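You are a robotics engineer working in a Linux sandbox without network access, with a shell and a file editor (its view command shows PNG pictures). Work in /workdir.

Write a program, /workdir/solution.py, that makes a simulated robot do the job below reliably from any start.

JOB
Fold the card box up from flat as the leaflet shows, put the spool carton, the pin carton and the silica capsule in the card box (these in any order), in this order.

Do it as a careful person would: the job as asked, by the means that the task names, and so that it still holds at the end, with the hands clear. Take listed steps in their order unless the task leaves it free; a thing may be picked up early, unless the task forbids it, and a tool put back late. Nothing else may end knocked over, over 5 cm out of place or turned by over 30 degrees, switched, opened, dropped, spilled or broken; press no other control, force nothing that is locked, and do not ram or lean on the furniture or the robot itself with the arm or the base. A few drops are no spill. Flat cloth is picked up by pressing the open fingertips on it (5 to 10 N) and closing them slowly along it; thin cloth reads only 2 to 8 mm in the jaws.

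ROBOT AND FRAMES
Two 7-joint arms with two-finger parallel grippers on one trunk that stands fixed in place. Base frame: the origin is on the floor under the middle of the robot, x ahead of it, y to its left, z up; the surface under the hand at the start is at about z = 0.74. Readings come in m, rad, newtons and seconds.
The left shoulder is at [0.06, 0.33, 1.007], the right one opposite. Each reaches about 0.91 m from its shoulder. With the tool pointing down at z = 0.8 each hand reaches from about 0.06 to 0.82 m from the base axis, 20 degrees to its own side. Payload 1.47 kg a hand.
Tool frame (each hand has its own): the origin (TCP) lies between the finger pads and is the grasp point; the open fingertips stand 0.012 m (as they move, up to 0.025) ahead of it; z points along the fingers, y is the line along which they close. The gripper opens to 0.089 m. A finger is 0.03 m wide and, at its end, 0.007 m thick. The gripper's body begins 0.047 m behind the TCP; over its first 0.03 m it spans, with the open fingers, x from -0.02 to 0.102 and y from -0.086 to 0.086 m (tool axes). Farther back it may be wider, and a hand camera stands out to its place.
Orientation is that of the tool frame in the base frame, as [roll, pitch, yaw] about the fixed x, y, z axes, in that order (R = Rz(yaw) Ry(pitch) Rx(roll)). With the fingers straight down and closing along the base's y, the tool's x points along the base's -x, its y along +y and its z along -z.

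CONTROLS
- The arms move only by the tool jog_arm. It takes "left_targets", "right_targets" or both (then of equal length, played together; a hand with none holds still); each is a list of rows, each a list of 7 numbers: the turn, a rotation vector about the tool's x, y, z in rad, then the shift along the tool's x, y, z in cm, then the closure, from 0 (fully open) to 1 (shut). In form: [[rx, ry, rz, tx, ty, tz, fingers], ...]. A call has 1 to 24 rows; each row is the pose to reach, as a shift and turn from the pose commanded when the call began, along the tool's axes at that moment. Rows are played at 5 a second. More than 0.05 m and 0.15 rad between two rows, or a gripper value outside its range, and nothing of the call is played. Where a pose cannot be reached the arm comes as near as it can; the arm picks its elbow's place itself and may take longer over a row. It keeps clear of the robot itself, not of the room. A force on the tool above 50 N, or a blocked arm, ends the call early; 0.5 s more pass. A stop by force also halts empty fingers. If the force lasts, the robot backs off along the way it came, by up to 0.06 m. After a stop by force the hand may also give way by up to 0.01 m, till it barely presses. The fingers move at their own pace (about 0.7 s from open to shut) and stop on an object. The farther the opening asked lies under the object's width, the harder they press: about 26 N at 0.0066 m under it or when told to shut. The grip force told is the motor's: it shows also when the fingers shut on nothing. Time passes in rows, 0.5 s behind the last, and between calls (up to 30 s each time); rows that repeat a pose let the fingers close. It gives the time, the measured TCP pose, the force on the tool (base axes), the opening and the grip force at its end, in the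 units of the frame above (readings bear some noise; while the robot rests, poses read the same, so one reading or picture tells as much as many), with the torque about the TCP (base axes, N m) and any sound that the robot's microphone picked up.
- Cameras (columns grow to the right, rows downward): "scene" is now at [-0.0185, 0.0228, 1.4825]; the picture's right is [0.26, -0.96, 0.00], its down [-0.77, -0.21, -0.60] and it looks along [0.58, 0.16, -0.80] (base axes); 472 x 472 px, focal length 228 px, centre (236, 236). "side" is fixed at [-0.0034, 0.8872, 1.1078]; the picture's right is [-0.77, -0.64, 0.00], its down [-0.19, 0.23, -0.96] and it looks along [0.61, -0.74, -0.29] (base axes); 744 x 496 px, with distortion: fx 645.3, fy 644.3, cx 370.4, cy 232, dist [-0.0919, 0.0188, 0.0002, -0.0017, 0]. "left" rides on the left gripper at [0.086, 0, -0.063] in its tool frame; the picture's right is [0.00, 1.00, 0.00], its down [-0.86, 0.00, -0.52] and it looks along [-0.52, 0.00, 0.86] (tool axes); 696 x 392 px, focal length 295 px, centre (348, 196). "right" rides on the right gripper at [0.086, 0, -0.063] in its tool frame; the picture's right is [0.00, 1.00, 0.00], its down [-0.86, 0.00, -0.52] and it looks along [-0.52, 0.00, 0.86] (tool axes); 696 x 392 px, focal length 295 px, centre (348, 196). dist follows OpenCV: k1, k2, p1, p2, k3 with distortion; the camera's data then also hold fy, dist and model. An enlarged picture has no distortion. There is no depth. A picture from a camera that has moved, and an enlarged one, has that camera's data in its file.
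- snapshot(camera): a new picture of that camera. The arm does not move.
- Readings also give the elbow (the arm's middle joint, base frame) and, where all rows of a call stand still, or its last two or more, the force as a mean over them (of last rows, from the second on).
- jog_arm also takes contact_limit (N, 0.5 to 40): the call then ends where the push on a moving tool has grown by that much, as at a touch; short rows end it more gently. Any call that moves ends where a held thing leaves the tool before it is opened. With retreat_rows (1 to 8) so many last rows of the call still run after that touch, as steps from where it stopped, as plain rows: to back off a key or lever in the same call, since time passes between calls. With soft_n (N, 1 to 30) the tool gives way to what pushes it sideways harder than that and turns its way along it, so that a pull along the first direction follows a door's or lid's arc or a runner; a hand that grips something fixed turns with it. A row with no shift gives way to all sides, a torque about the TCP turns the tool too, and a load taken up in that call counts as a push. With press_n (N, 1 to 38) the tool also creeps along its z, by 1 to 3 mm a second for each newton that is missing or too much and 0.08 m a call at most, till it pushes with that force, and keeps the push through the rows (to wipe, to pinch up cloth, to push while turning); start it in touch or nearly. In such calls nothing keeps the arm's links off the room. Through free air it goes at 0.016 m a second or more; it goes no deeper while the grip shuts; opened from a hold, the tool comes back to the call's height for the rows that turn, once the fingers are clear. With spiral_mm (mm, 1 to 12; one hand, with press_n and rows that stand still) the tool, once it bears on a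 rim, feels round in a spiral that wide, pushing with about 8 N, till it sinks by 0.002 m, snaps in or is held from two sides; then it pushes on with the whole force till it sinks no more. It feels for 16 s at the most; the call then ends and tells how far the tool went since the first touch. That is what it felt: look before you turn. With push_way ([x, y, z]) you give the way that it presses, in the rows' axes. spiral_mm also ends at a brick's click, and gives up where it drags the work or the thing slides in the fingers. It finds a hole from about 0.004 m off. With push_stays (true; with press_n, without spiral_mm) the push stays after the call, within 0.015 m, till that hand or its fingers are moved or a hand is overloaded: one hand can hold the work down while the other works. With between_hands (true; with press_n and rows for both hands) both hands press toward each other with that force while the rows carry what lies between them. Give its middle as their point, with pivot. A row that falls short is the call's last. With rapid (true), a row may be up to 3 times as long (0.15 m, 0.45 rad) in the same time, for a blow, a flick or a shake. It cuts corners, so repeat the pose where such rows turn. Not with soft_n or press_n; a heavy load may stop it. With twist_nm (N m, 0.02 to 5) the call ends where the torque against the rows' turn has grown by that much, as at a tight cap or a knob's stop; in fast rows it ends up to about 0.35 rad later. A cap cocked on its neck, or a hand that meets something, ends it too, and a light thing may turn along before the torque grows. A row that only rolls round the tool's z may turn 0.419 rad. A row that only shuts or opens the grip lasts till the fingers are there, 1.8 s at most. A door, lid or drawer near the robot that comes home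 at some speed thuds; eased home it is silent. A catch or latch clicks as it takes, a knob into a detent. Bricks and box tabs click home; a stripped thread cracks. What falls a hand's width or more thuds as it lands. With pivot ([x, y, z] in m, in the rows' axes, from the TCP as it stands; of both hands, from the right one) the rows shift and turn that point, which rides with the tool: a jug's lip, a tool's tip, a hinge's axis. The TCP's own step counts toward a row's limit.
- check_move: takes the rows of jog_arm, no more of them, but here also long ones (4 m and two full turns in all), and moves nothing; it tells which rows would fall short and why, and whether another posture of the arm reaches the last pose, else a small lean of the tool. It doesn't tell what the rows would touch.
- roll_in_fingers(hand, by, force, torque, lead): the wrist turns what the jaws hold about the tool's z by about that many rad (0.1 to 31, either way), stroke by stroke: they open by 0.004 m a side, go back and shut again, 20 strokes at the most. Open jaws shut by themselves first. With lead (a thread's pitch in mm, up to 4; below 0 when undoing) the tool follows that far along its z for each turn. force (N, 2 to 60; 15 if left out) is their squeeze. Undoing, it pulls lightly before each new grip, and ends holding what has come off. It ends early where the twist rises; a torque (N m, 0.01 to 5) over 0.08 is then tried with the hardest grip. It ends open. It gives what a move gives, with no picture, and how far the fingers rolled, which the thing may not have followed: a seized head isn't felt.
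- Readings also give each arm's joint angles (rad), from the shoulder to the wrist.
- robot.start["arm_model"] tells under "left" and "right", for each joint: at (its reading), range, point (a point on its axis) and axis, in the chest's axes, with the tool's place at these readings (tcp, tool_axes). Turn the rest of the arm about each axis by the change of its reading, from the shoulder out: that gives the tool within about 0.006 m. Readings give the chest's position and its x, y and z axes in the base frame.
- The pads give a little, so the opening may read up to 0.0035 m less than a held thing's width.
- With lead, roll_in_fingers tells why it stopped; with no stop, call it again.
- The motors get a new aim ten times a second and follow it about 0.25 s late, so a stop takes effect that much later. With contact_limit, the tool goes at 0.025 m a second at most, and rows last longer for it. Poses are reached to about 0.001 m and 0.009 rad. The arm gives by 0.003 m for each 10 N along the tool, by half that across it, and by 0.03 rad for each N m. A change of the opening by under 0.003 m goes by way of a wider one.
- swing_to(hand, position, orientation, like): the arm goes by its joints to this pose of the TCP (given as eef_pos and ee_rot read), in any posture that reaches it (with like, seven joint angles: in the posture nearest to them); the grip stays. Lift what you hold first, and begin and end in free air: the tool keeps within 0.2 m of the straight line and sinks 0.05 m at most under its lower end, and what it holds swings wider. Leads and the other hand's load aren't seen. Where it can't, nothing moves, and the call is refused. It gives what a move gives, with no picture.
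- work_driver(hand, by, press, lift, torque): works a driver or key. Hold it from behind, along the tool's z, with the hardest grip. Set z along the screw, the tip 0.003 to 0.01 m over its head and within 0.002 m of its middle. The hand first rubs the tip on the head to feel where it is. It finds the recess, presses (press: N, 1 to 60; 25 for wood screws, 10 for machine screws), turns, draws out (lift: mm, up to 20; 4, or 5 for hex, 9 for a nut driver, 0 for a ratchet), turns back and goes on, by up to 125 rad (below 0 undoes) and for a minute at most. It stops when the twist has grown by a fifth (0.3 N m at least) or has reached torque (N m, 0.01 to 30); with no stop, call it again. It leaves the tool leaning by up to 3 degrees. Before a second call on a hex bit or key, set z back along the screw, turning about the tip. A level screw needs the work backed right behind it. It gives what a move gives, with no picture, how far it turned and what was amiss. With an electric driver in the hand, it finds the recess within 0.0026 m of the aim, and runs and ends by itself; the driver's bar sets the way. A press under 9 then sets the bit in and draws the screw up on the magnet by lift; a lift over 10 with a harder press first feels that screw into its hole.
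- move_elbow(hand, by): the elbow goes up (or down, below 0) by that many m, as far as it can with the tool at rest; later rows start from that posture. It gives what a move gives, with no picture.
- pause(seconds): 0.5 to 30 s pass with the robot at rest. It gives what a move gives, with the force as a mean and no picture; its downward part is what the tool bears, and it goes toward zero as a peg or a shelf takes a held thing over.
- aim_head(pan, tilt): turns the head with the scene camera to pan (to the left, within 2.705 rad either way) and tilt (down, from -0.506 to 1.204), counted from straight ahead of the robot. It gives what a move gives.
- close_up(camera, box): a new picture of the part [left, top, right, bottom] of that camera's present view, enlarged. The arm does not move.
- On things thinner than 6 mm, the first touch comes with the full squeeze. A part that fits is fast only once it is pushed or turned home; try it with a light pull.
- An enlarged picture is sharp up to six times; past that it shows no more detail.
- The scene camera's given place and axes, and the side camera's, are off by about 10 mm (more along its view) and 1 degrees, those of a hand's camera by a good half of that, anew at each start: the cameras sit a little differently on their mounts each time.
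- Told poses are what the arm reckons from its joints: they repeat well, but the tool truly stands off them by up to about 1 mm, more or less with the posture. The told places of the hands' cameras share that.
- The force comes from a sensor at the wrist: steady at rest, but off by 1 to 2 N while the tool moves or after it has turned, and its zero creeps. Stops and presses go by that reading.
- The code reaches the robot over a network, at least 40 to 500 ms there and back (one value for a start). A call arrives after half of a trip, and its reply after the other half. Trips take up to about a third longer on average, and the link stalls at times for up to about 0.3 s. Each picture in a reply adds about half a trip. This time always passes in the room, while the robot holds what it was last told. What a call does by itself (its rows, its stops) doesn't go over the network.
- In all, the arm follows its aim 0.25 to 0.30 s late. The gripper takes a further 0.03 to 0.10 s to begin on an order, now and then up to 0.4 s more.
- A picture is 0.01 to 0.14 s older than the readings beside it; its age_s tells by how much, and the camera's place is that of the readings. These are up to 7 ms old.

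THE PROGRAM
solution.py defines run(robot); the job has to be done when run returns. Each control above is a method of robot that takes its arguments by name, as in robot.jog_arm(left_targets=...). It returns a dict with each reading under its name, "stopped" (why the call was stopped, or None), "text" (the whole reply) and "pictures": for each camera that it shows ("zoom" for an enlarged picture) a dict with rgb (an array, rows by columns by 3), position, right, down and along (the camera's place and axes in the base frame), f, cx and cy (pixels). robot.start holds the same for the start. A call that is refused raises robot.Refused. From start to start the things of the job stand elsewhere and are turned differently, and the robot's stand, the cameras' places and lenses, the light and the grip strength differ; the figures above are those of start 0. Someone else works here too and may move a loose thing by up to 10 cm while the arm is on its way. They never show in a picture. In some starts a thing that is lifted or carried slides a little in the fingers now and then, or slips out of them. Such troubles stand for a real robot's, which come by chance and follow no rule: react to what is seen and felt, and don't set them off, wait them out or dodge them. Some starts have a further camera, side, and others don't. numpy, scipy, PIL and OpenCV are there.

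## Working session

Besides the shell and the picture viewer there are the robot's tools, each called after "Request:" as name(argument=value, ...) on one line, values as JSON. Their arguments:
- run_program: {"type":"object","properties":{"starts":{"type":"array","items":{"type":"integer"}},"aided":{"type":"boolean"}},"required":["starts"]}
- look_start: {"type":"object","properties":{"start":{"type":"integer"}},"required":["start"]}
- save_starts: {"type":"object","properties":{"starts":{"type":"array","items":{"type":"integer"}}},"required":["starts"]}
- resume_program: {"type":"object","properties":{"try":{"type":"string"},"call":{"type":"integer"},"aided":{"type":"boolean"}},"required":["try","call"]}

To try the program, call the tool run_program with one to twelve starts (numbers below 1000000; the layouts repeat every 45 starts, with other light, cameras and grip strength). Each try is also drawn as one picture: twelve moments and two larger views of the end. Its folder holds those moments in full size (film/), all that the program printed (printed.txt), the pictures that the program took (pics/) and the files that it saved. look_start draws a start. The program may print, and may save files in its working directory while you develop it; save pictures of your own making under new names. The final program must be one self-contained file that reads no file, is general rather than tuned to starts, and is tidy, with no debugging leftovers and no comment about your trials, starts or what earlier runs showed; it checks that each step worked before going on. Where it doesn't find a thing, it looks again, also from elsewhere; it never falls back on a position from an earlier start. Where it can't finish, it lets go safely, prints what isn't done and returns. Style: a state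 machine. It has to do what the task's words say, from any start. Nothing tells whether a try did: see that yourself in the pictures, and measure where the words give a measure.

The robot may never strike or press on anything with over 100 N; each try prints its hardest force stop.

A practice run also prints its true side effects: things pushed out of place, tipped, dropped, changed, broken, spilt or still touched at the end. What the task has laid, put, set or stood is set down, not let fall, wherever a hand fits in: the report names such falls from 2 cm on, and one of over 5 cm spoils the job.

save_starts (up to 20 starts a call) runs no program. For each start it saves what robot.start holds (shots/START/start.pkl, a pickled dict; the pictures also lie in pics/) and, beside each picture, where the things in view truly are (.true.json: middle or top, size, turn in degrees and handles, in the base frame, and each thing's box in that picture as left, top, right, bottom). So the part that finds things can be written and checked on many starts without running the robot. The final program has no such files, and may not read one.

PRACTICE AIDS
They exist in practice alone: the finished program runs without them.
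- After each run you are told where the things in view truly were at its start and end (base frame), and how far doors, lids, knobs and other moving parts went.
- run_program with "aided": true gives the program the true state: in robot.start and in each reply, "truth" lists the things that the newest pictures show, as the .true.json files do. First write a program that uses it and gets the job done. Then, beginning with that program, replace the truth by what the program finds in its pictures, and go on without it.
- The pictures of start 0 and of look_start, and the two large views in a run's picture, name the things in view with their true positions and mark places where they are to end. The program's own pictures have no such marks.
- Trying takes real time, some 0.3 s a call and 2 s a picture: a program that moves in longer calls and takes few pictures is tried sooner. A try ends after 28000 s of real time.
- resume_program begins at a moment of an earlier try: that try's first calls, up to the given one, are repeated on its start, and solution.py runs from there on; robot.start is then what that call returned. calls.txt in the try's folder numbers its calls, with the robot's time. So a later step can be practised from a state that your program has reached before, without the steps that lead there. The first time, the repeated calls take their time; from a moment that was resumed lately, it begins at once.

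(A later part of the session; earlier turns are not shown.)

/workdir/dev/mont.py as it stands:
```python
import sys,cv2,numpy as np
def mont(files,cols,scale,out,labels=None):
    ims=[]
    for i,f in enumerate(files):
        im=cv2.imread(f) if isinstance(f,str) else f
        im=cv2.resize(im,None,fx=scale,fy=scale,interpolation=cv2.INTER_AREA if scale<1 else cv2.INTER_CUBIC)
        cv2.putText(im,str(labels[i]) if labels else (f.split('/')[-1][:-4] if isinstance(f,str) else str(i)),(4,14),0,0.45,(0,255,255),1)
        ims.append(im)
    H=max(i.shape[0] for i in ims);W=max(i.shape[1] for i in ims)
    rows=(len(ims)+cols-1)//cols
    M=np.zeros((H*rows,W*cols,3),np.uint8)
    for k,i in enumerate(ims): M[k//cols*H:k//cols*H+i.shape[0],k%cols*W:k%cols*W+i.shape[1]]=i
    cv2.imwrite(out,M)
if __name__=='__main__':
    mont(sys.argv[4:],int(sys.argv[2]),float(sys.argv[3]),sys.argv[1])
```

View /workdir/dev/m.png

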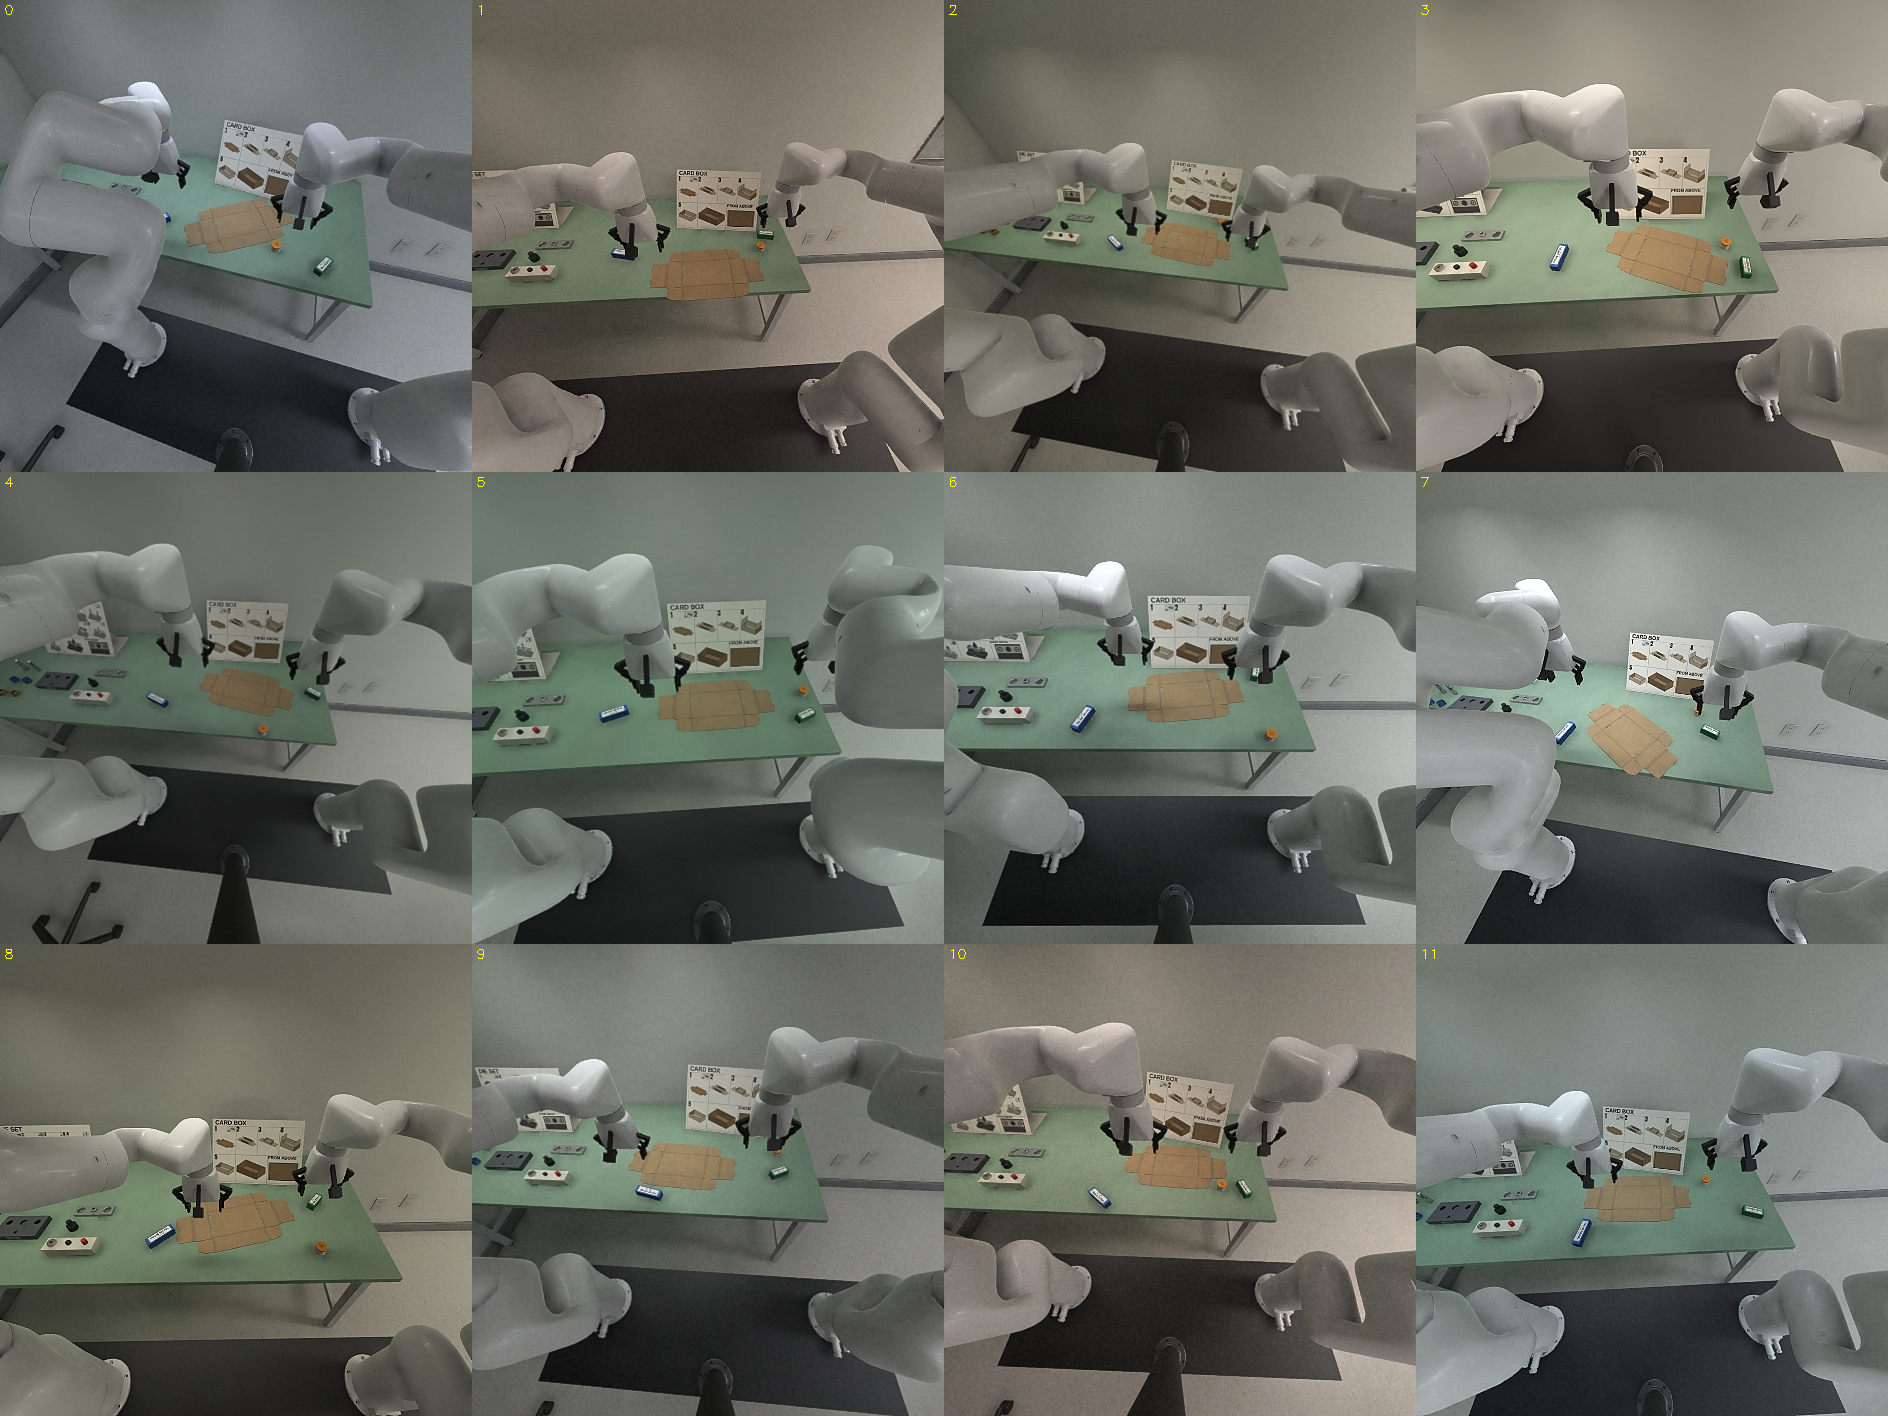

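```bash
cd /workdir; cat > solution.py <<'E'
def run(robot):
    for t in robot.start.get("truth",[]): print(t)
    r=robot.close_up(camera="side",box=[80,70,380,270]); print(r["text"])
    r=robot.close_up(camera="side",box=[95,95,235,190])
    r=robot.close_up(camera="side",box=[200,85,340,180])
    r=robot.close_up(camera="side",box=[120,160,290,275])
    r=robot.close_up(camera="side",box=[230,210,450,360])
    r=robot.close_up(camera="side",box=[190,0,410,150])
    r=robot.close_up(camera="left",box=[20,30,380,300])
    r=robot.close_up(camera="left",box=[190,60,370,240])
    print({k:type(v) for k,v in r.items()})
E
```

```text
(no output)
```

Request:
run_program(starts=[0], aided=true)

```text
start 0: the program ran to its end; ended at 2 s after 8 calls; force stops 0; side effects: none; picture: runs/004_start0/film.png
truly, at the start (base frame, m): card box middle [0.618, 0.18, 0.741], turned -58.0 degrees; spool carton middle [0.52, 0.528, 0.756], turned 51.0 degrees; card box inside top [0.621, 0.182, 0.743], turned -58.0 degrees; pin carton middle [0.483, -0.183, 0.756], turned 60.0 degrees; silica capsule middle [0.524, 0.003, 0.757], turned -169.0 degrees; card box left inner wall middle [0.506, 0.358, 0.741], turned to 0.0 degrees (shut 90.0, open 0.0); card box left wall top middle [0.525, 0.328, 0.741], turned to 0.0 degrees (shut 90.0, open 0.0); card box right front ear middle [0.607, 0.015, 0.741], turned to 0.0 degrees (shut 90.0, open 0.0); card box left outer wall middle [0.543, 0.299, 0.741], turned to 0.0 degrees (shut 90.0, open 0.0); card box front wall middle [0.534, 0.128, 0.741], turned to 0.0 degrees (shut 90.0, open 0.0); card box left back ear middle [0.628, 0.346, 0.741], turned to 0.0 degrees (shut 90.0, open 0.0); card box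 left front ear middle [0.464, 0.243, 0.741], turned to 0.0 degrees (shut 90.0, open 0.0); card box right outer wall middle [0.692, 0.062, 0.741], turned to 0.0 degrees (shut 90.0, open 0.0); card box right wall top middle [0.711, 0.032, 0.741], turned to 0.0 degrees (shut 90.0, open 0.0); card box right inner wall middle [0.729, 0.003, 0.741], turned to 0.0 degrees (shut 90.0, open 0.0); card box back wall middle [0.701, 0.233, 0.741], turned to 0.0 degrees (shut 90.0, open 0.0)
truly, at the end (base frame, m): card box middle [0.618, 0.18, 0.741], turned -58.0 degrees; spool carton middle [0.52, 0.528, 0.756], turned 51.0 degrees; card box inside top [0.621, 0.182, 0.743], turned -58.0 degrees; pin carton middle [0.483, -0.183, 0.756], turned 60.0 degrees; silica capsule middle [0.524, 0.003, 0.757], turned -169.0 degrees; card box left inner wall middle [0.506, 0.358, 0.741], turned to 0.0 degrees (shut 90.0, open 0.0); card box left wall top middle [0.525, 0.328, 0.741], turned to 0.0 degrees (shut 90.0, open 0.0); card box right front ear middle [0.607, 0.015, 0.741], turned to 0.0 degrees (shut 90.0, open 0.0); card box left outer wall middle [0.543, 0.299, 0.741], turned to 0.0 degrees (shut 90.0, open 0.0); card box front wall middle [0.534, 0.128, 0.741], turned to 0.0 degrees (shut 90.0, open 0.0); card box left back ear middle [0.628, 0.346, 0.741], turned to 0.0 degrees (shut 90.0, open 0.0); card box left front ear middle [0.464, 0.243, 0.741], turned to 0.0 degrees (shut 90.0, open 0.0); card box right outer wall middle [0.692, 0.062, 0.741], turned to 0.0 degrees (shut 90.0, open 0.0); card box right wall top middle [0.711, 0.032, 0.741], turned to 0.0 degrees (shut 90.0, open 0.0); card box right inner wall middle [0.729, 0.003, 0.741], turned to 0.0 degrees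 (shut 90.0, open 0.0); card box back wall middle [0.701, 0.233, 0.741], turned to 0.0 degrees (shut 90.0, open 0.0)
truly, parts that move: card box left inner wall turns from 90 (shut) to 0 (open) degrees: 0 at the start, 0 to 0 on the way, 0 at the end; card box left wall top turns from 90 (shut) to 0 (open) degrees: 0 at the start, 0 to 0 on the way, 0 at the end; card box right front ear turns from 90 (shut) to 0 (open) degrees: 0 at the start, 0 to 0 on the way, 0 at the end; card box left outer wall turns from 90 (shut) to 0 (open) degrees: 0 at the start, 0 to 0 on the way, 0 at the end; card box front wall turns from 90 (shut) to 0 (open) degrees: 0 at the start, 0 to 0 on the way, 0 at the end; card box left back ear turns from 90 (shut) to 0 (open) degrees: 0 at the start, 0 to 0 on the way, 0 at the end; card box left front ear turns from 90 (shut) to 0 (open) degrees: 0 at the start, 0 to 0 on the way, 0 at the end; card box right outer wall turns from 90 (shut) to 0 (open) degrees: 0 at the start, 0 to 0 on the way, 0 at the end
4, 0.04, 0.034], 'yaw': -169.0, 'tilt': 0, 'foot_top_z': [0.74, 0.774]}
{'name': 'card box left inner wall', 'centre': [0.506, 0.358, 0.741], 'handles': [[0.494, 0.377, 0.741]], 'moves': 'turns', 'axis': [0.85, 0.53, 0.0], 'pivot': [0.523, 0.331, 0.741], 'now': 0.0, 'shut_open': [90.0, 0.0]}
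{'name': 'card box left wall top', 'centre': [0.525, 0.328, 0.741], 'moves': 'turns', 'axis': [0.85, 0.53, 0.0], 'pivot': [0.527, 0.325, 0.741], 'now': 0.0, 'shut_open': [90.0, 0.0]}
{'name': 'card box right front ear', 'centre': [0.607, 0.015, 0.741], 'handles': [[0.624, -0.004, 0.741]], 'moves': 'turns', 'axis': [-0.85, -0.53, 0.0], 'pivot': [0.59, 0.039, 0.741], 'now': 0.0, 'shut_open': [90.0, 0.0]}
{'name': 'card box left outer wall', 'centre': [0.543, 0.299, 0.741], 'moves': 'turns', 'axis': [0.85, 0.53, 0.0], 'pivot': [0.56, 0.272, 0.741], 'now': 0.0, 'shut_open': [90.0, 0.0]}
{'name': 'card box front wall', 'centre': [0.534, 0.128, 0.741], 'moves': 'turns', 'axis': [-0.53, 0.85, 0.0], 'pivot': [0.561, 0.145, 0.741], 'now': 0.0, 'shut_open': [90.0, 0.0]}
{'name': 'card box left back ear', 'centre': [0.628, 0.346, 0.741], 'handles': [[0.611, 0.365, 0.741]], 'moves': 'turns', 'axis': [0.85, 0.53, 0.0], 'pivot': [0.646, 0.322, 0.741], 'now': 0.0, 'shut_open': [90.0, 0.0]}
{'name': 'card box left front ear', 'centre': [0.464, 0.243, 0.741], 'handles': [[0.454, 0.266, 0.741]], 'moves': 'turns', 'axis': [0.85, 0.53, 0.0], 'pivot': [0.478, 0.217, 0.741], 'now': 0.0, 'shut_open': [90.0, 0.0]}
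{'name': 'card box right outer wall', 'centre': [0.692, 0.062, 0.741], 'moves': 'turns', 'axis': [-0.85, -0.53, 0.0], 'pivot': [0.675, 0.089, 0.741], 'now': 0.0, 'shut_open': [90.0, 0.0]}
{'name': 'card box right wall top', 'centre': [0.711, 0.032, 0.741], 'moves': 'turns', 'axis': [-0.85, -0.53, 0.0], 'pivot': [0.709, 0.035, 0.741], 'now': 0.0, 'shut_open': [90.0, 0.0]}
{'name': 'card box right inner wall', 'centre': [0.729, 0.003, 0.741], 'handles': [[0.741, -0.017, 0.741]], 'moves': 'turns', 'axis': [-0.85, -0.53, 0.0], 'pivot': [0.712, 0.029, 0.741], 'now': 0.0, 'shut_open': [90.0, 0.0]}
{'name': 'card box back wall', 'centre': [0.701, 0.233, 0.741], 'moves': 'turns', 'axis': [0.53, -0.85, 0.0], 'pivot': [0.674, 0.216, 0.741], 'now': 0.0, 'shut_open': [90.0, 0.0]}
2.43 times; it has an f, cx and cy of its own
{'stopped': <class 'NoneType'>, 'text': <class 'str'>, '2.18 times; it has an f, cx and cy of its own': <class 'str'>, 'truth': <class 'list'>, 'pictures': <class 'dict'>}
```

```bash
cd /workdir; ls runs/004_start0 runs/004_start0/*/; cat runs/004_start0/calls.txt; python3 dev/mont.py dev/m.png 2 1.2 runs/004_start0/pics/00[1-4]*.png; python3 dev/mont.py dev/m2.png 2 1.2 runs/004_start0/pics/00[5-8]*.png
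```

```text
runs/004_start0:
calls.txt
film
film.png
pics
printed.txt
solution.py

runs/004_start0/film/:
00_0s.png
01_0s.png
02_0s.png
03_0s.png
04_0s.png
05_0s.png
06_2s.png
07_2s.png
08_2s.png
09_2s.png
10_2s.png
11_2s.png

runs/004_start0/pics/:
000_left.json
000_left.png
000_right.json
000_right.png
000_scene.json
000_scene.png
000_side.json
000_side.png
001_zoom.json
001_zoom.png
002_zoom.json
002_zoom.png
003_zoom.json
003_zoom.png
004_zoom.json
004_zoom.png
005_zoom.json
005_zoom.png
006_zoom.json
006_zoom.png
007_zoom.json
007_zoom.png
008_zoom.json
008_zoom.png
1 0.1 s close_up
2 0.3 s close_up
3 0.5 s close_up
4 0.7 s close_up
5 0.9 s close_up
6 1.1 s close_up
7 1.2 s close_up
8 1.4 s close_up
```

View /workdir/dev/m.png

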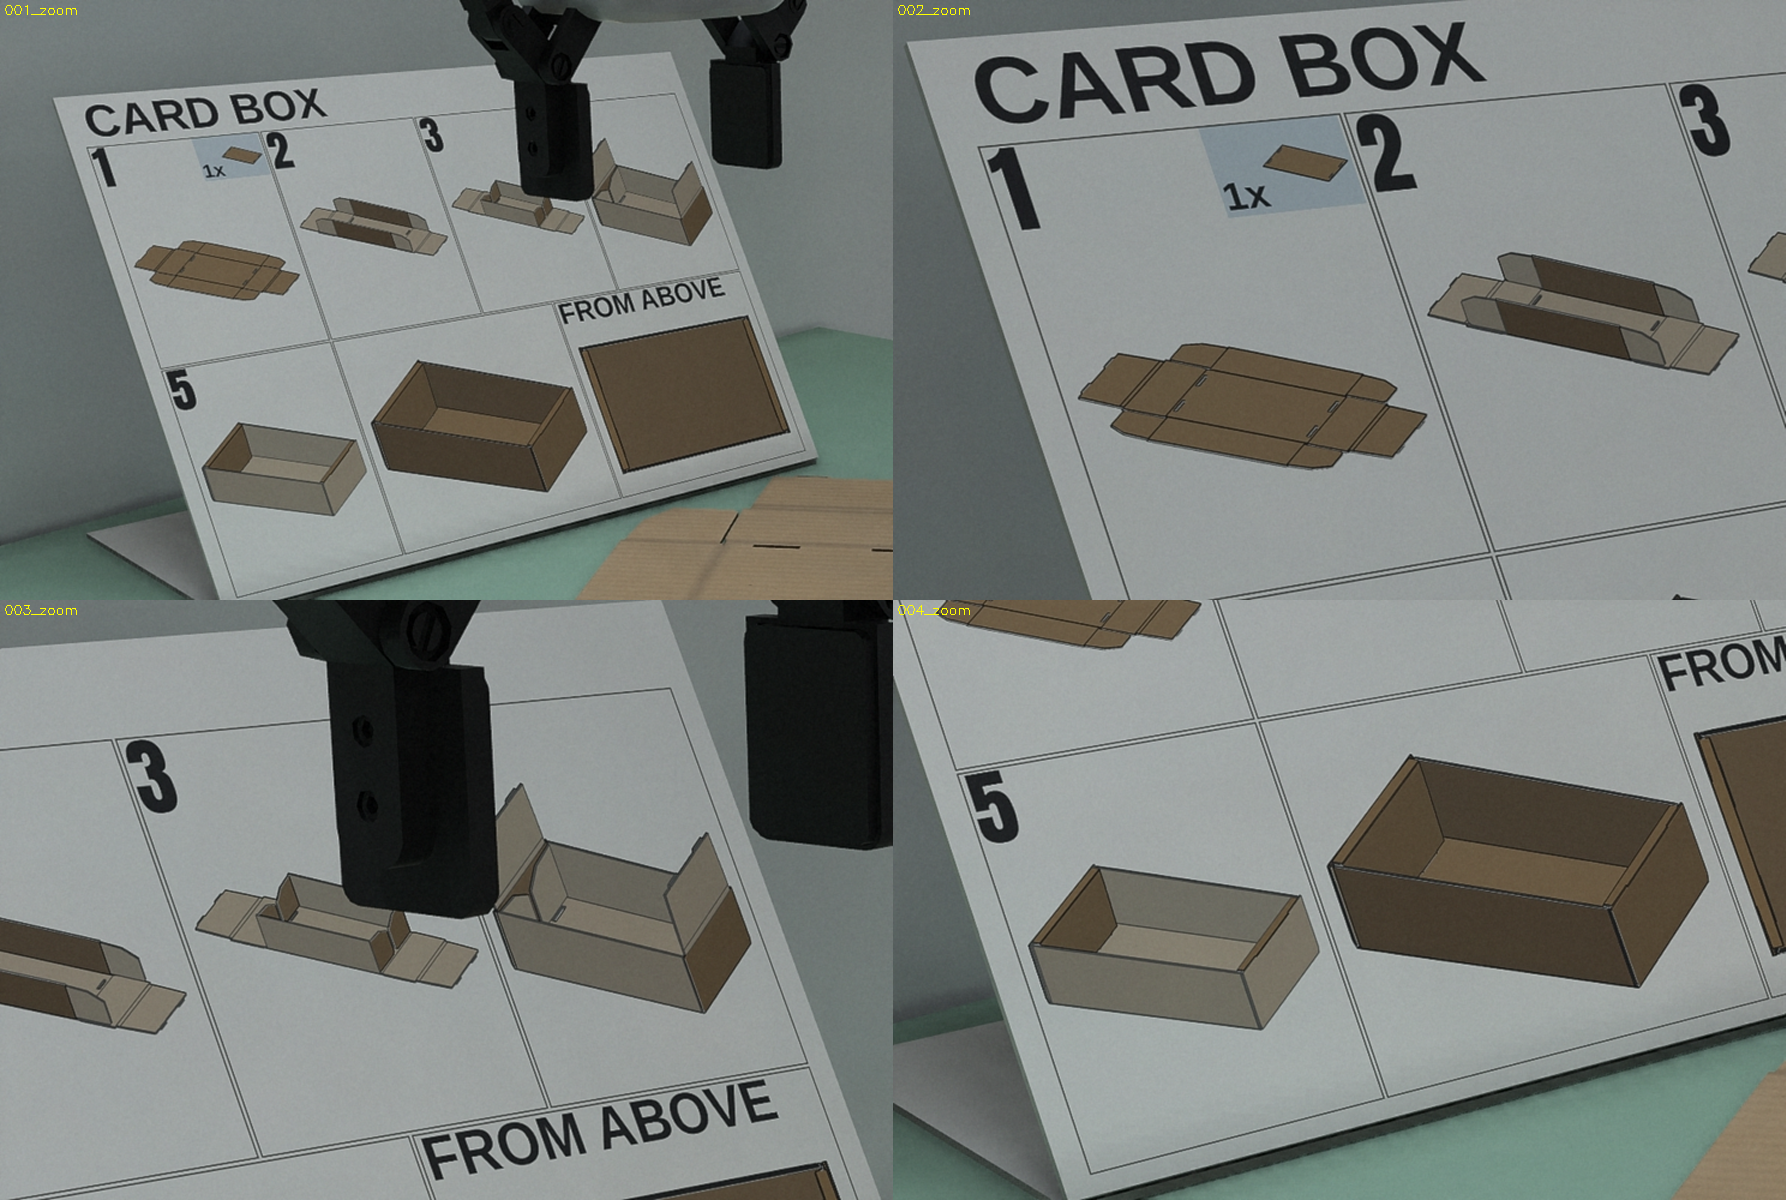

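View /workdir/dev/m2.png

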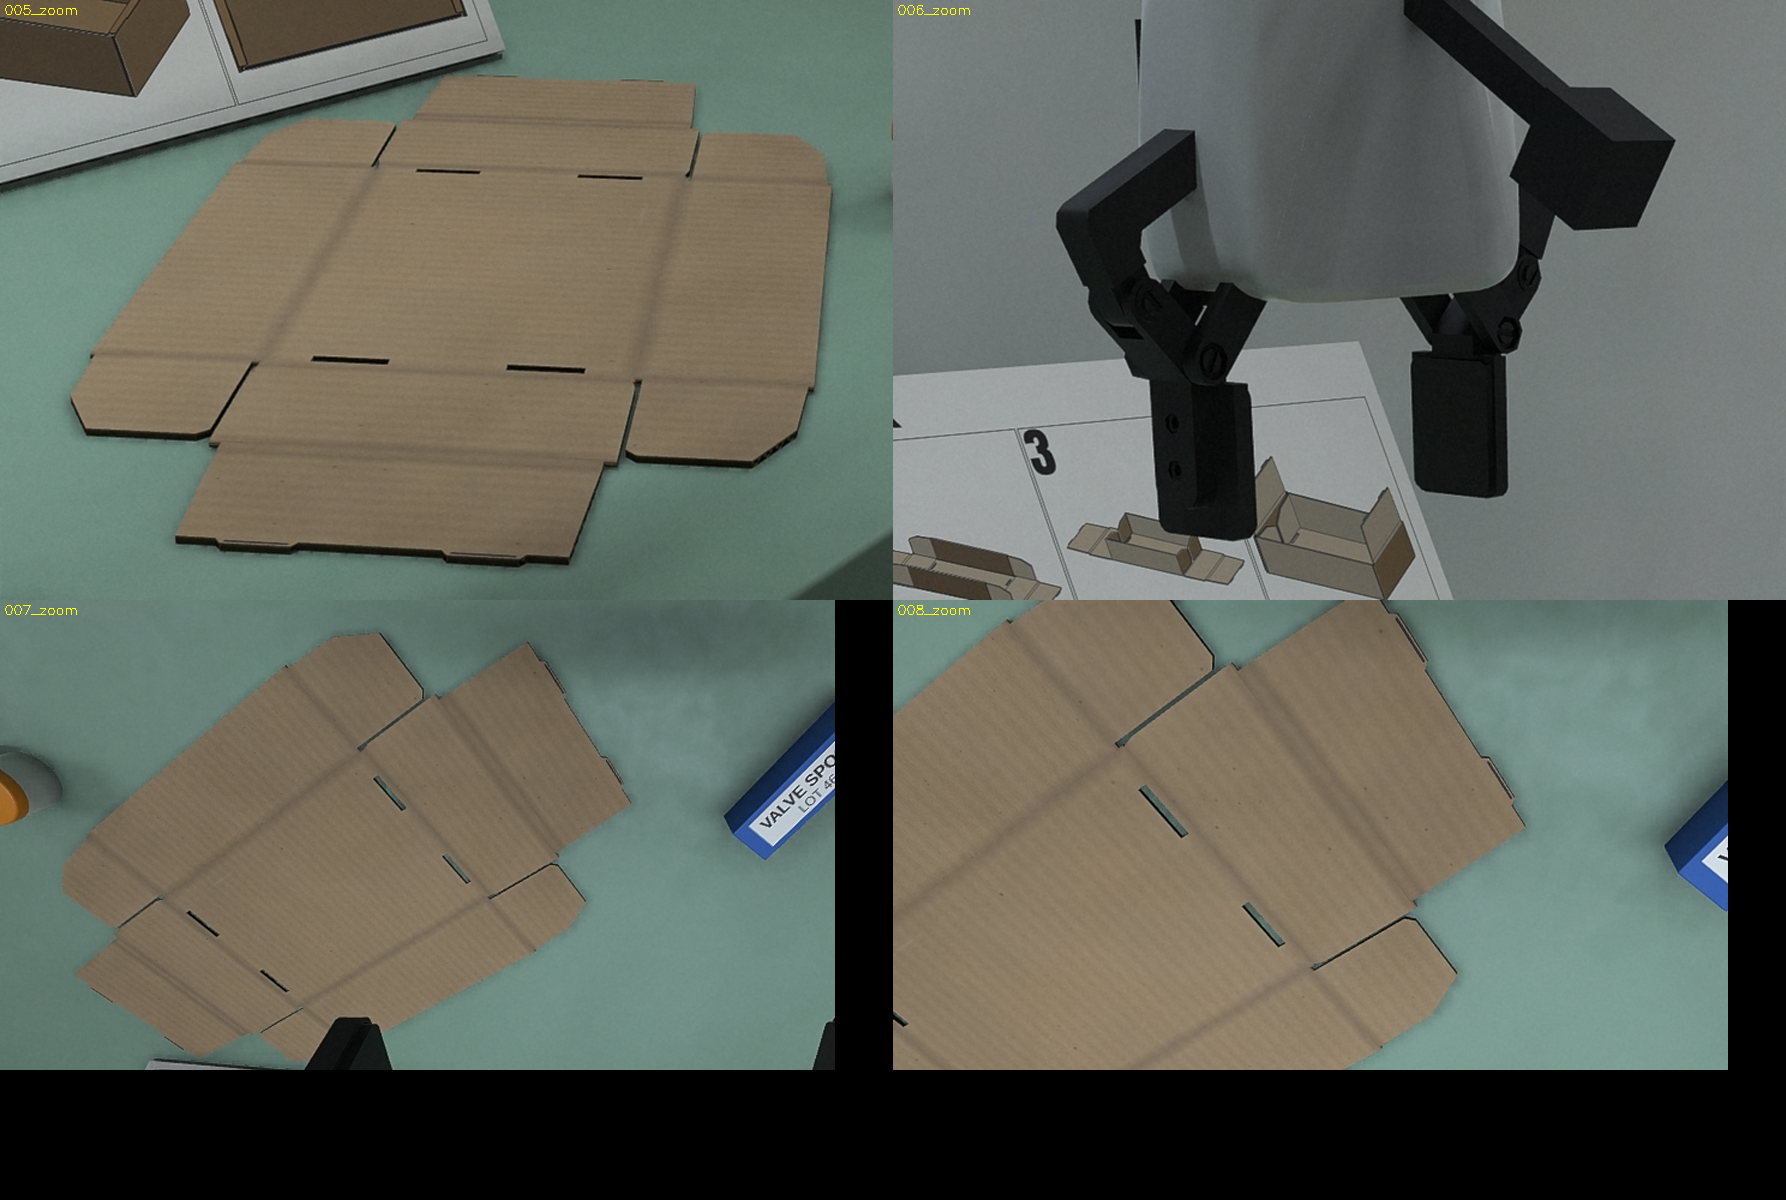

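```bash
cd /workdir; cat > dev/lib.py <<'E'
import numpy as np, cv2, time, pickle
from scipy.spatial.transform import Rotation as Rot
LOG=open("log.txt","w")
def log(*a):
    print(*a,file=LOG); LOG.flush()
np.set_printoptions(precision=4,suppress=True,linewidth=200)
UP=np.array([0,0,1.0]); OPEN=0.0888
def unit(v):
    v=np.asarray(v,float); return v/np.linalg.norm(v)
def rot(axis,deg): return Rot.from_rotvec(unit(axis)*np.radians(deg)).as_matrix()
def frame(z,x):
    z=unit(z); x=unit(np.asarray(x,float)-z*np.dot(x,z)); return np.column_stack([x,np.cross(z,x),z])
def tipz(w): return 0.012+np.sqrt(0.055**2-(0.035465-(OPEN-w)/2)**2)-0.042039
class Pose:
    def __init__(s,p,R,w): s.p=np.array(p,float); s.R=np.array(R,float); s.w=float(w)
    def shift(s,d): return Pose(s.p+d,s.R,s.w)
    def grip(s,w): return Pose(s.p,s.R,w)
def at(point,R,w=0.0,off=(0,0,0)):
    """pose with the tool point off (relative to the middle of the tips) at point"""
    return Pose(np.asarray(point)-R@(np.array(off,float)+[0,0,tipz(w)]),R,w)
SHORT={'card box front wall':'F','card box back wall':'B','card box left front ear':'lf','card box left back ear':'lb','card box right front ear':'rf','card box right back ear':'rb','card box left outer wall':'LO','card box left wall top':'LT','card box left inner wall':'LI','card box right outer wall':'RO','card box right wall top':'RT','card box right inner wall':'RI'}
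class Bot:
    def __init__(s,robot):
        s.r=robot; s.last=robot.start; s.T={}; s.note(robot.start)
        if 'left_eef_pos' not in s.last: s.last=robot.pause(seconds=0.5)
        s.cmd={h:s.meas(h) for h in('left','right')}
        for h in s.cmd:
            if s.cmd[h].w<0.002: s.cmd[h].w=0
        s.n=0
    def note(s,r):
        s.seen=set()
        for t in r.get('truth',[]) or []: s.T[t['name']]=t; s.seen.add(t['name'])
        if 'left_eef_pos' in r: s.last=r
        return r
    def meas(s,h):
        r=s.last; return Pose(r[h+'_eef_pos'],Rot.from_euler('xyz',r[h+'_ee_rot']).as_matrix(),r[h+'_grip_width'])
    def force(s,h): return np.array(s.last[h+'_wrist_force'])
    def go(s,left=None,right=None,step=0.03,turn=0.14,**kw):
        paths={h:(p if isinstance(p,list) else [p]) for h,p in(('left',left),('right',right)) if p is not None}
        n=max(len(p) for p in paths.values())
        rows={h:[] for h in paths}; prev={h:s.cmd[h] for h in paths}
        for i in range(n):
            nxt={h:p[min(i,len(p)-1)] for h,p in paths.items()}
            rv={h:Rot.from_matrix(prev[h].R.T@nxt[h].R).as_rotvec() for h in paths}
            k=max(1,int(np.ceil(max(max(np.linalg.norm(nxt[h].p-prev[h].p)/step,np.linalg.norm(rv[h])/turn) for h in paths)-1e-6)))
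            for h in paths:
                a,b=prev[h],nxt[h]
                for j in range(1,k+1):
                    t=j/k; rows[h].append(Pose(a.p+(b.p-a.p)*t,a.R@Rot.from_rotvec(rv[h]*t).as_matrix(),a.w+(b.w-a.w)*t))
            prev=nxt
        N=len(next(iter(rows.values())))
        for i in range(0,N,24):
            args={}
            for h in paths:
                c=s.cmd[h]
                args[h+'_targets']=[[*map(float,Rot.from_matrix(c.R.T@q.R).as_rotvec()),*map(float,c.R.T@(q.p-c.p)*100),float(np.clip(1-q.w/OPEN,0,1))] for q in rows[h][i:i+24]]
            r=s.note(s.r.jog_arm(**args,**kw)); s.n+=1
            extra=[l for l in r['text'].split('\n') if not l.startswith(('left_','right_','chest','head','time'))]
            if extra: log('   !',r['stopped'],extra)
            for h in paths:
                s.cmd[h]=rows[h][i:i+24][-1]
                if r['stopped'] or 'press_n' in kw:
                    m=s.meas(h); s.cmd[h]=Pose(m.p,m.R,s.cmd[h].w)
            if r['stopped']: break
        return r
    def state(s,tag=''):
        b=s.T.get('card box',{})
        log(f"[{s.n}] t={s.last['time']:.1f} {tag}: box",b.get('centre'),b.get('yaw'),b.get('tilt'),' '.join(f"{v}={s.T[k]['now']:.0f}{'' if k in s.seen else '?'}" for k,v in SHORT.items() if k in s.T and abs(s.T[k]['now'])>0.4),'FL',s.force('left'),'FR',s.force('right'))
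    def snap(s,cam):
        s.n+=1; r=s.note(s.r.snapshot(camera=cam)); return r['pictures'][cam]
    def zoom(s,cam,box):
        s.n+=1; r=s.note(s.r.close_up(camera=cam,box=[int(b) for b in box])); return r['pictures']['zoom']
    def view(s,cam,point,half=0.12):
        c=s.cams[cam]; d=np.asarray(point)-c['position']; z=d@c['along']
        u=c['cx']+c['f']*(d@c['right'])/z; v=c['cy']+c['f']*(d@c['down'])/z; r=c['f']*half/z
        W,H=(744,496) if cam=='side' else (472,472)
        return s.zoom(cam,[max(0,u-r),max(0,v-r*H/W),min(W,u+r),min(H,v+r*H/W)])
class Box:
    def __init__(s,c,yaw):
        s.c=np.array([c[0],c[1],0.74]); u=np.array([np.cos(yaw),np.sin(yaw),0])
        s.u=u if u[1]>0 else -u      # to the robot's left
        s.v=np.cross(s.u,UP)         # away from the robot
    def P(s,u,v,z): return s.c+s.u*u+s.v*v+UP*z
def truebox(bot):
    b=bot.T['card box']; return Box(b['centre'],np.radians(b['yaw']))
E
cat > dev/e1.py <<'E'
def run(robot):
    bot=Bot(robot); bot.cams=robot.start['pictures']; B=truebox(bot); bot.state('start')
    # camera straight down over the blank
    R=frame(-UP,-B.v); R=rot(B.u,31)@R
    log('cam along',R@[-0.52,0,0.86])
    t0=time.time()
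    bot.go(right=Pose([0.4,-0.35,1.0],bot.cmd['right'].R,OPEN))
    r=bot.go(left=Pose(B.P(0,0.03,0.30)-R@[0.086,0,-0.063],R,OPEN))
    log(time.time()-t0, r['text'], list(r['pictures']), type(r['pictures']))
    p=bot.snap('left')
    bot.zoom('left',[330,20,610,300]); bot.zoom('left',[90,20,370,300])
    R=frame(-UP,-B.v)
    RL=frame(-UP-0.3*B.u,B.u)
    bot.go(left=at(B.P(0.07,0,0.02),RL,0),right=at(B.P(-0.05,-0.15,0.02),R,0)); bot.state('above')
    r=bot.go(left=at(B.P(0.07,0,-0.005),RL,0),step=0.002,contact_limit=5); bot.state('touch L'); log(r['text'])
    r=bot.go(right=at(B.P(-0.05,-0.15,-0.005),R,0),step=0.002,contact_limit=3); bot.state('touch R'); log(r['text'])
    r=bot.go(right=bot.cmd['right'].shift(UP*0.002)); bot.state('up 2'); log(bot.cmd['right'].p,bot.meas('right').p)
    bot.view('side',B.P(0,-0.05,0.05),0.2)
    log(time.time()-t0)
E
cat > mk.sh <<'E'
#!/bin/bash
cd /workdir; cat dev/lib.py "$@" > solution.py
E
chmod +x mk.sh; ./mk.sh dev/e1.py
```

```text
(no output)
```

Request:
run_program(starts=[11], aided=true)

```text
start 11: the program ran to its end; ended at 20 s after 10 calls; force stops 0; side effects: none; picture: runs/005_start11/film.png
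truly, at the start (base frame, m): card box middle [0.545, 0.048, 0.741], turned 87.0 degrees; spool carton middle [0.371, 0.267, 0.756], turned 76.0 degrees; card box inside top [0.541, 0.048, 0.743], turned 87.0 degrees; pin carton middle [0.426, -0.442, 0.756], turned 160.0 degrees; silica capsule middle [0.61, -0.282, 0.757], turned -69.0 degrees; card box right back ear middle [0.455, 0.187, 0.741], turned to 0.0 degrees (shut 90.0, open 0.0); card box back wall middle [0.447, 0.052, 0.741], turned to 0.0 degrees (shut 90.0, open 0.0); card box right outer wall middle [0.552, 0.187, 0.741], turned to 0.0 degrees (shut 90.0, open 0.0); card box right wall top middle [0.554, 0.222, 0.741], turned to 0.0 degrees (shut 90.0, open 0.0); card box right inner wall middle [0.555, 0.257, 0.741], turned to 0.0 degrees (shut 90.0, open 0.0); card box right front ear middle [0.648, 0.178, 0.741], turned to 0.0 degrees (shut 90.0, open 0.0); card box front wall middle [0.643, 0.043, 0.741], turned to 0.0 degrees (shut 90.0, open 0.0); card box left back ear middle [0.442, -0.083, 0.741], turned to 0.0 degrees (shut 90.0, open 0.0); card box left outer wall middle [0.539, -0.092, 0.741], turned to 0.0 degrees (shut 90.0, open 0.0); card box left inner wall middle [0.535, -0.161, 0.741], turned to 0.0 degrees (shut 90.0, open 0.0); card box left wall top middle [0.537, -0.127, 0.741], turned to 0.0 degrees (shut 90.0, open 0.0)
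truly, at the end (base frame, m): card box middle [0.545, 0.048, 0.741], turned 87.0 degrees; spool carton middle [0.371, 0.267, 0.756], turned 76.0 degrees; card box inside top [0.541, 0.048, 0.743], turned 87.0 degrees; pin carton middle [0.426, -0.442, 0.756], turned 160.0 degrees; silica capsule middle [0.61, -0.282, 0.757], turned -69.0 degrees; card box left back ear middle [0.442, -0.083, 0.741], turned to 0.0 degrees (shut 90.0, open 0.0); card box right outer wall middle [0.552, 0.187, 0.741], turned to 0.0 degrees (shut 90.0, open 0.0); card box right wall top middle [0.554, 0.222, 0.741], turned to 0.0 degrees (shut 90.0, open 0.0); card box right back ear middle [0.455, 0.187, 0.741], turned to 0.0 degrees (shut 90.0, open 0.0); card box right front ear middle [0.648, 0.178, 0.741], turned to 0.0 degrees (shut 90.0, open 0.0); card box back wall middle [0.447, 0.052, 0.741], turned to 0.0 degrees (shut 90.0, open 0.0); card box front wall middle [0.643, 0.043, 0.741], turned to 0.0 degrees (shut 90.0, open 0.0); card box right inner wall middle [0.555, 0.257, 0.741], turned to 0.0 degrees (shut 90.0, open 0.0); card box left outer wall middle [0.539, -0.092, 0.741], turned to 0.0 degrees (shut 90.0, open 0.0); card box left wall top middle [0.537, -0.127, 0.741], turned to 0.0 degrees (shut 90.0, open 0.0); card box left inner wall middle [0.535, -0.161, 0.741], turned to 0.0 degrees (shut 90.0, open 0.0)
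truly, parts that move: card box right back ear turns from 90 (shut) to 0 (open) degrees: 0 at the start, 0 to 0 on the way, 0 at the end; card box back wall turns from 90 (shut) to 0 (open) degrees: 0 at the start, 0 to 0 on the way, 0 at the end; card box right outer wall turns from 90 (shut) to 0 (open) degrees: 0 at the start, 0 to 0 on the way, 0 at the end; card box right wall top turns from 90 (shut) to 0 (open) degrees: 0 at the start, 0 to 0 on the way, 0 at the end; card box right inner wall turns from 90 (shut) to 0 (open) degrees: 0 at the start, 0 to 0 on the way, 0 at the end; card box right front ear turns from 90 (shut) to 0 (open) degrees: 0 at the start, 0 to 0 on the way, 0 at the end; card box front wall turns from 90 (shut) to 0 (open) degrees: 0 at the start, 0 to 0 on the way, 0 at the end; card box left back ear turns from 90 (shut) to 0 (open) degrees: 0 at the start, 0 to 0 on the way, 0 at the end
```

```bash
cd /workdir/runs/005_start11; ls . pics; grep -v -e joint -e elbow -e chest -e head log.txt; python3 ../../dev/mont.py ../../dev/m.png 2 1.2 pics/00[3-9]*.png pics/01*.png
```

```text
.:
calls.txt
film
film.png
log.txt
pics
printed.txt
solution.py

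pics:
000_left.json
000_left.png
000_right.json
000_right.png
000_scene.json
000_scene.png
000_side.json
000_side.png
003_left.json
003_left.png
004_zoom.json
004_zoom.png
006_zoom.json
006_zoom.png
012_zoom.json
012_zoom.png
[0] t=0.0 start: box [0.545, 0.048, 0.741] 87.0 0  FL [0. 0. 0.] FR [0. 0. 0.]
cam along [ 0.0028 -0.0001 -1.005 ]
1.8884468078613281 time: 4.6
left_eef_pos: [0.5845, 0.063, 0.95]
left_ee_rot: [3.136, -0.448, 3.1]
left_wrist_force: [-0.6, 0.8, -0.1]
left_torque: [-0.1, -0.07, 0.05]
left_grip_width: 0.0887
left_finger_force: 0.0
left hand out of reach, approached as far as the arm can: row 7 (row 7: the arm is stretched; short by 0.011 m and 0.017 rad)
right_eef_pos: [0.4004, -0.3499, 0.9999]
right_ee_rot: [-3.141, 0.001, -3.142]
right_wrist_force: [0.5, 0.1, 0.0]
right_torque: [-0.01, 0.08, 0.0]
right_grip_width: 0.0887
right_finger_force: 0.1
[6] t=10.2 above: box [0.545, 0.048, 0.741] 87.0 0  FL [ 0.1  0.1 -0.1] FR [-0.4  0.   0.1]
[7] t=14.6 touch L: box [0.545, 0.048, 0.741] 87.0 0  FL [0.2 0.1 0.2] FR [-0.2 -0.1 -0.1]
time: 14.6
left_eef_pos: [0.5453, 0.1198, 0.8197]
left_ee_rot: [-3.063, 0.063, 2.064]
left_wrist_force: [0.2, 0.1, 0.2]
left_torque: [-0.01, 0.03, -0.01]
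left_grip_width: 0.0
left_finger_force: 22.0
right_eef_pos: [0.3949, -0.096, 0.8462]
right_ee_rot: [-3.138, -0.002, 3.103]
right_wrist_force: [-0.2, -0.1, -0.1]
right_torque: [0.0, -0.02, 0.0]
right_grip_width: 0.0249
right_finger_force: 0.0
[8] t=18.2 touch R: box [0.545, 0.048, 0.741] 87.0 0  FL [ 0.2  0.2 -0.1] FR [-0.1  0.1  0.1]
time: 18.2
left_eef_pos: [0.5453, 0.1198, 0.8196]
left_ee_rot: [-3.065, 0.061, 2.065]
left_wrist_force: [0.2, 0.2, -0.1]
left_torque: [-0.02, 0.03, 0.0]
left_grip_width: 0.0
left_finger_force: 22.4
right_eef_pos: [0.3949, -0.0948, 0.8215]
right_ee_rot: [-3.138, -0.004, 3.105]
right_wrist_force: [-0.1, 0.1, 0.1]
right_torque: [0.0, -0.02, 0.0]
right_grip_width: 0.0
right_finger_force: 23.3
[9] t=19.3 up 2: box [0.545, 0.048, 0.741] 87.0 0  FL [ 0.   0.3 -0.7] FR [ 0.  -0.2  0.2]
[0.3926 0.0059 0.7612] [ 0.3949 -0.0955  0.823 ]
9.996780395507812
```

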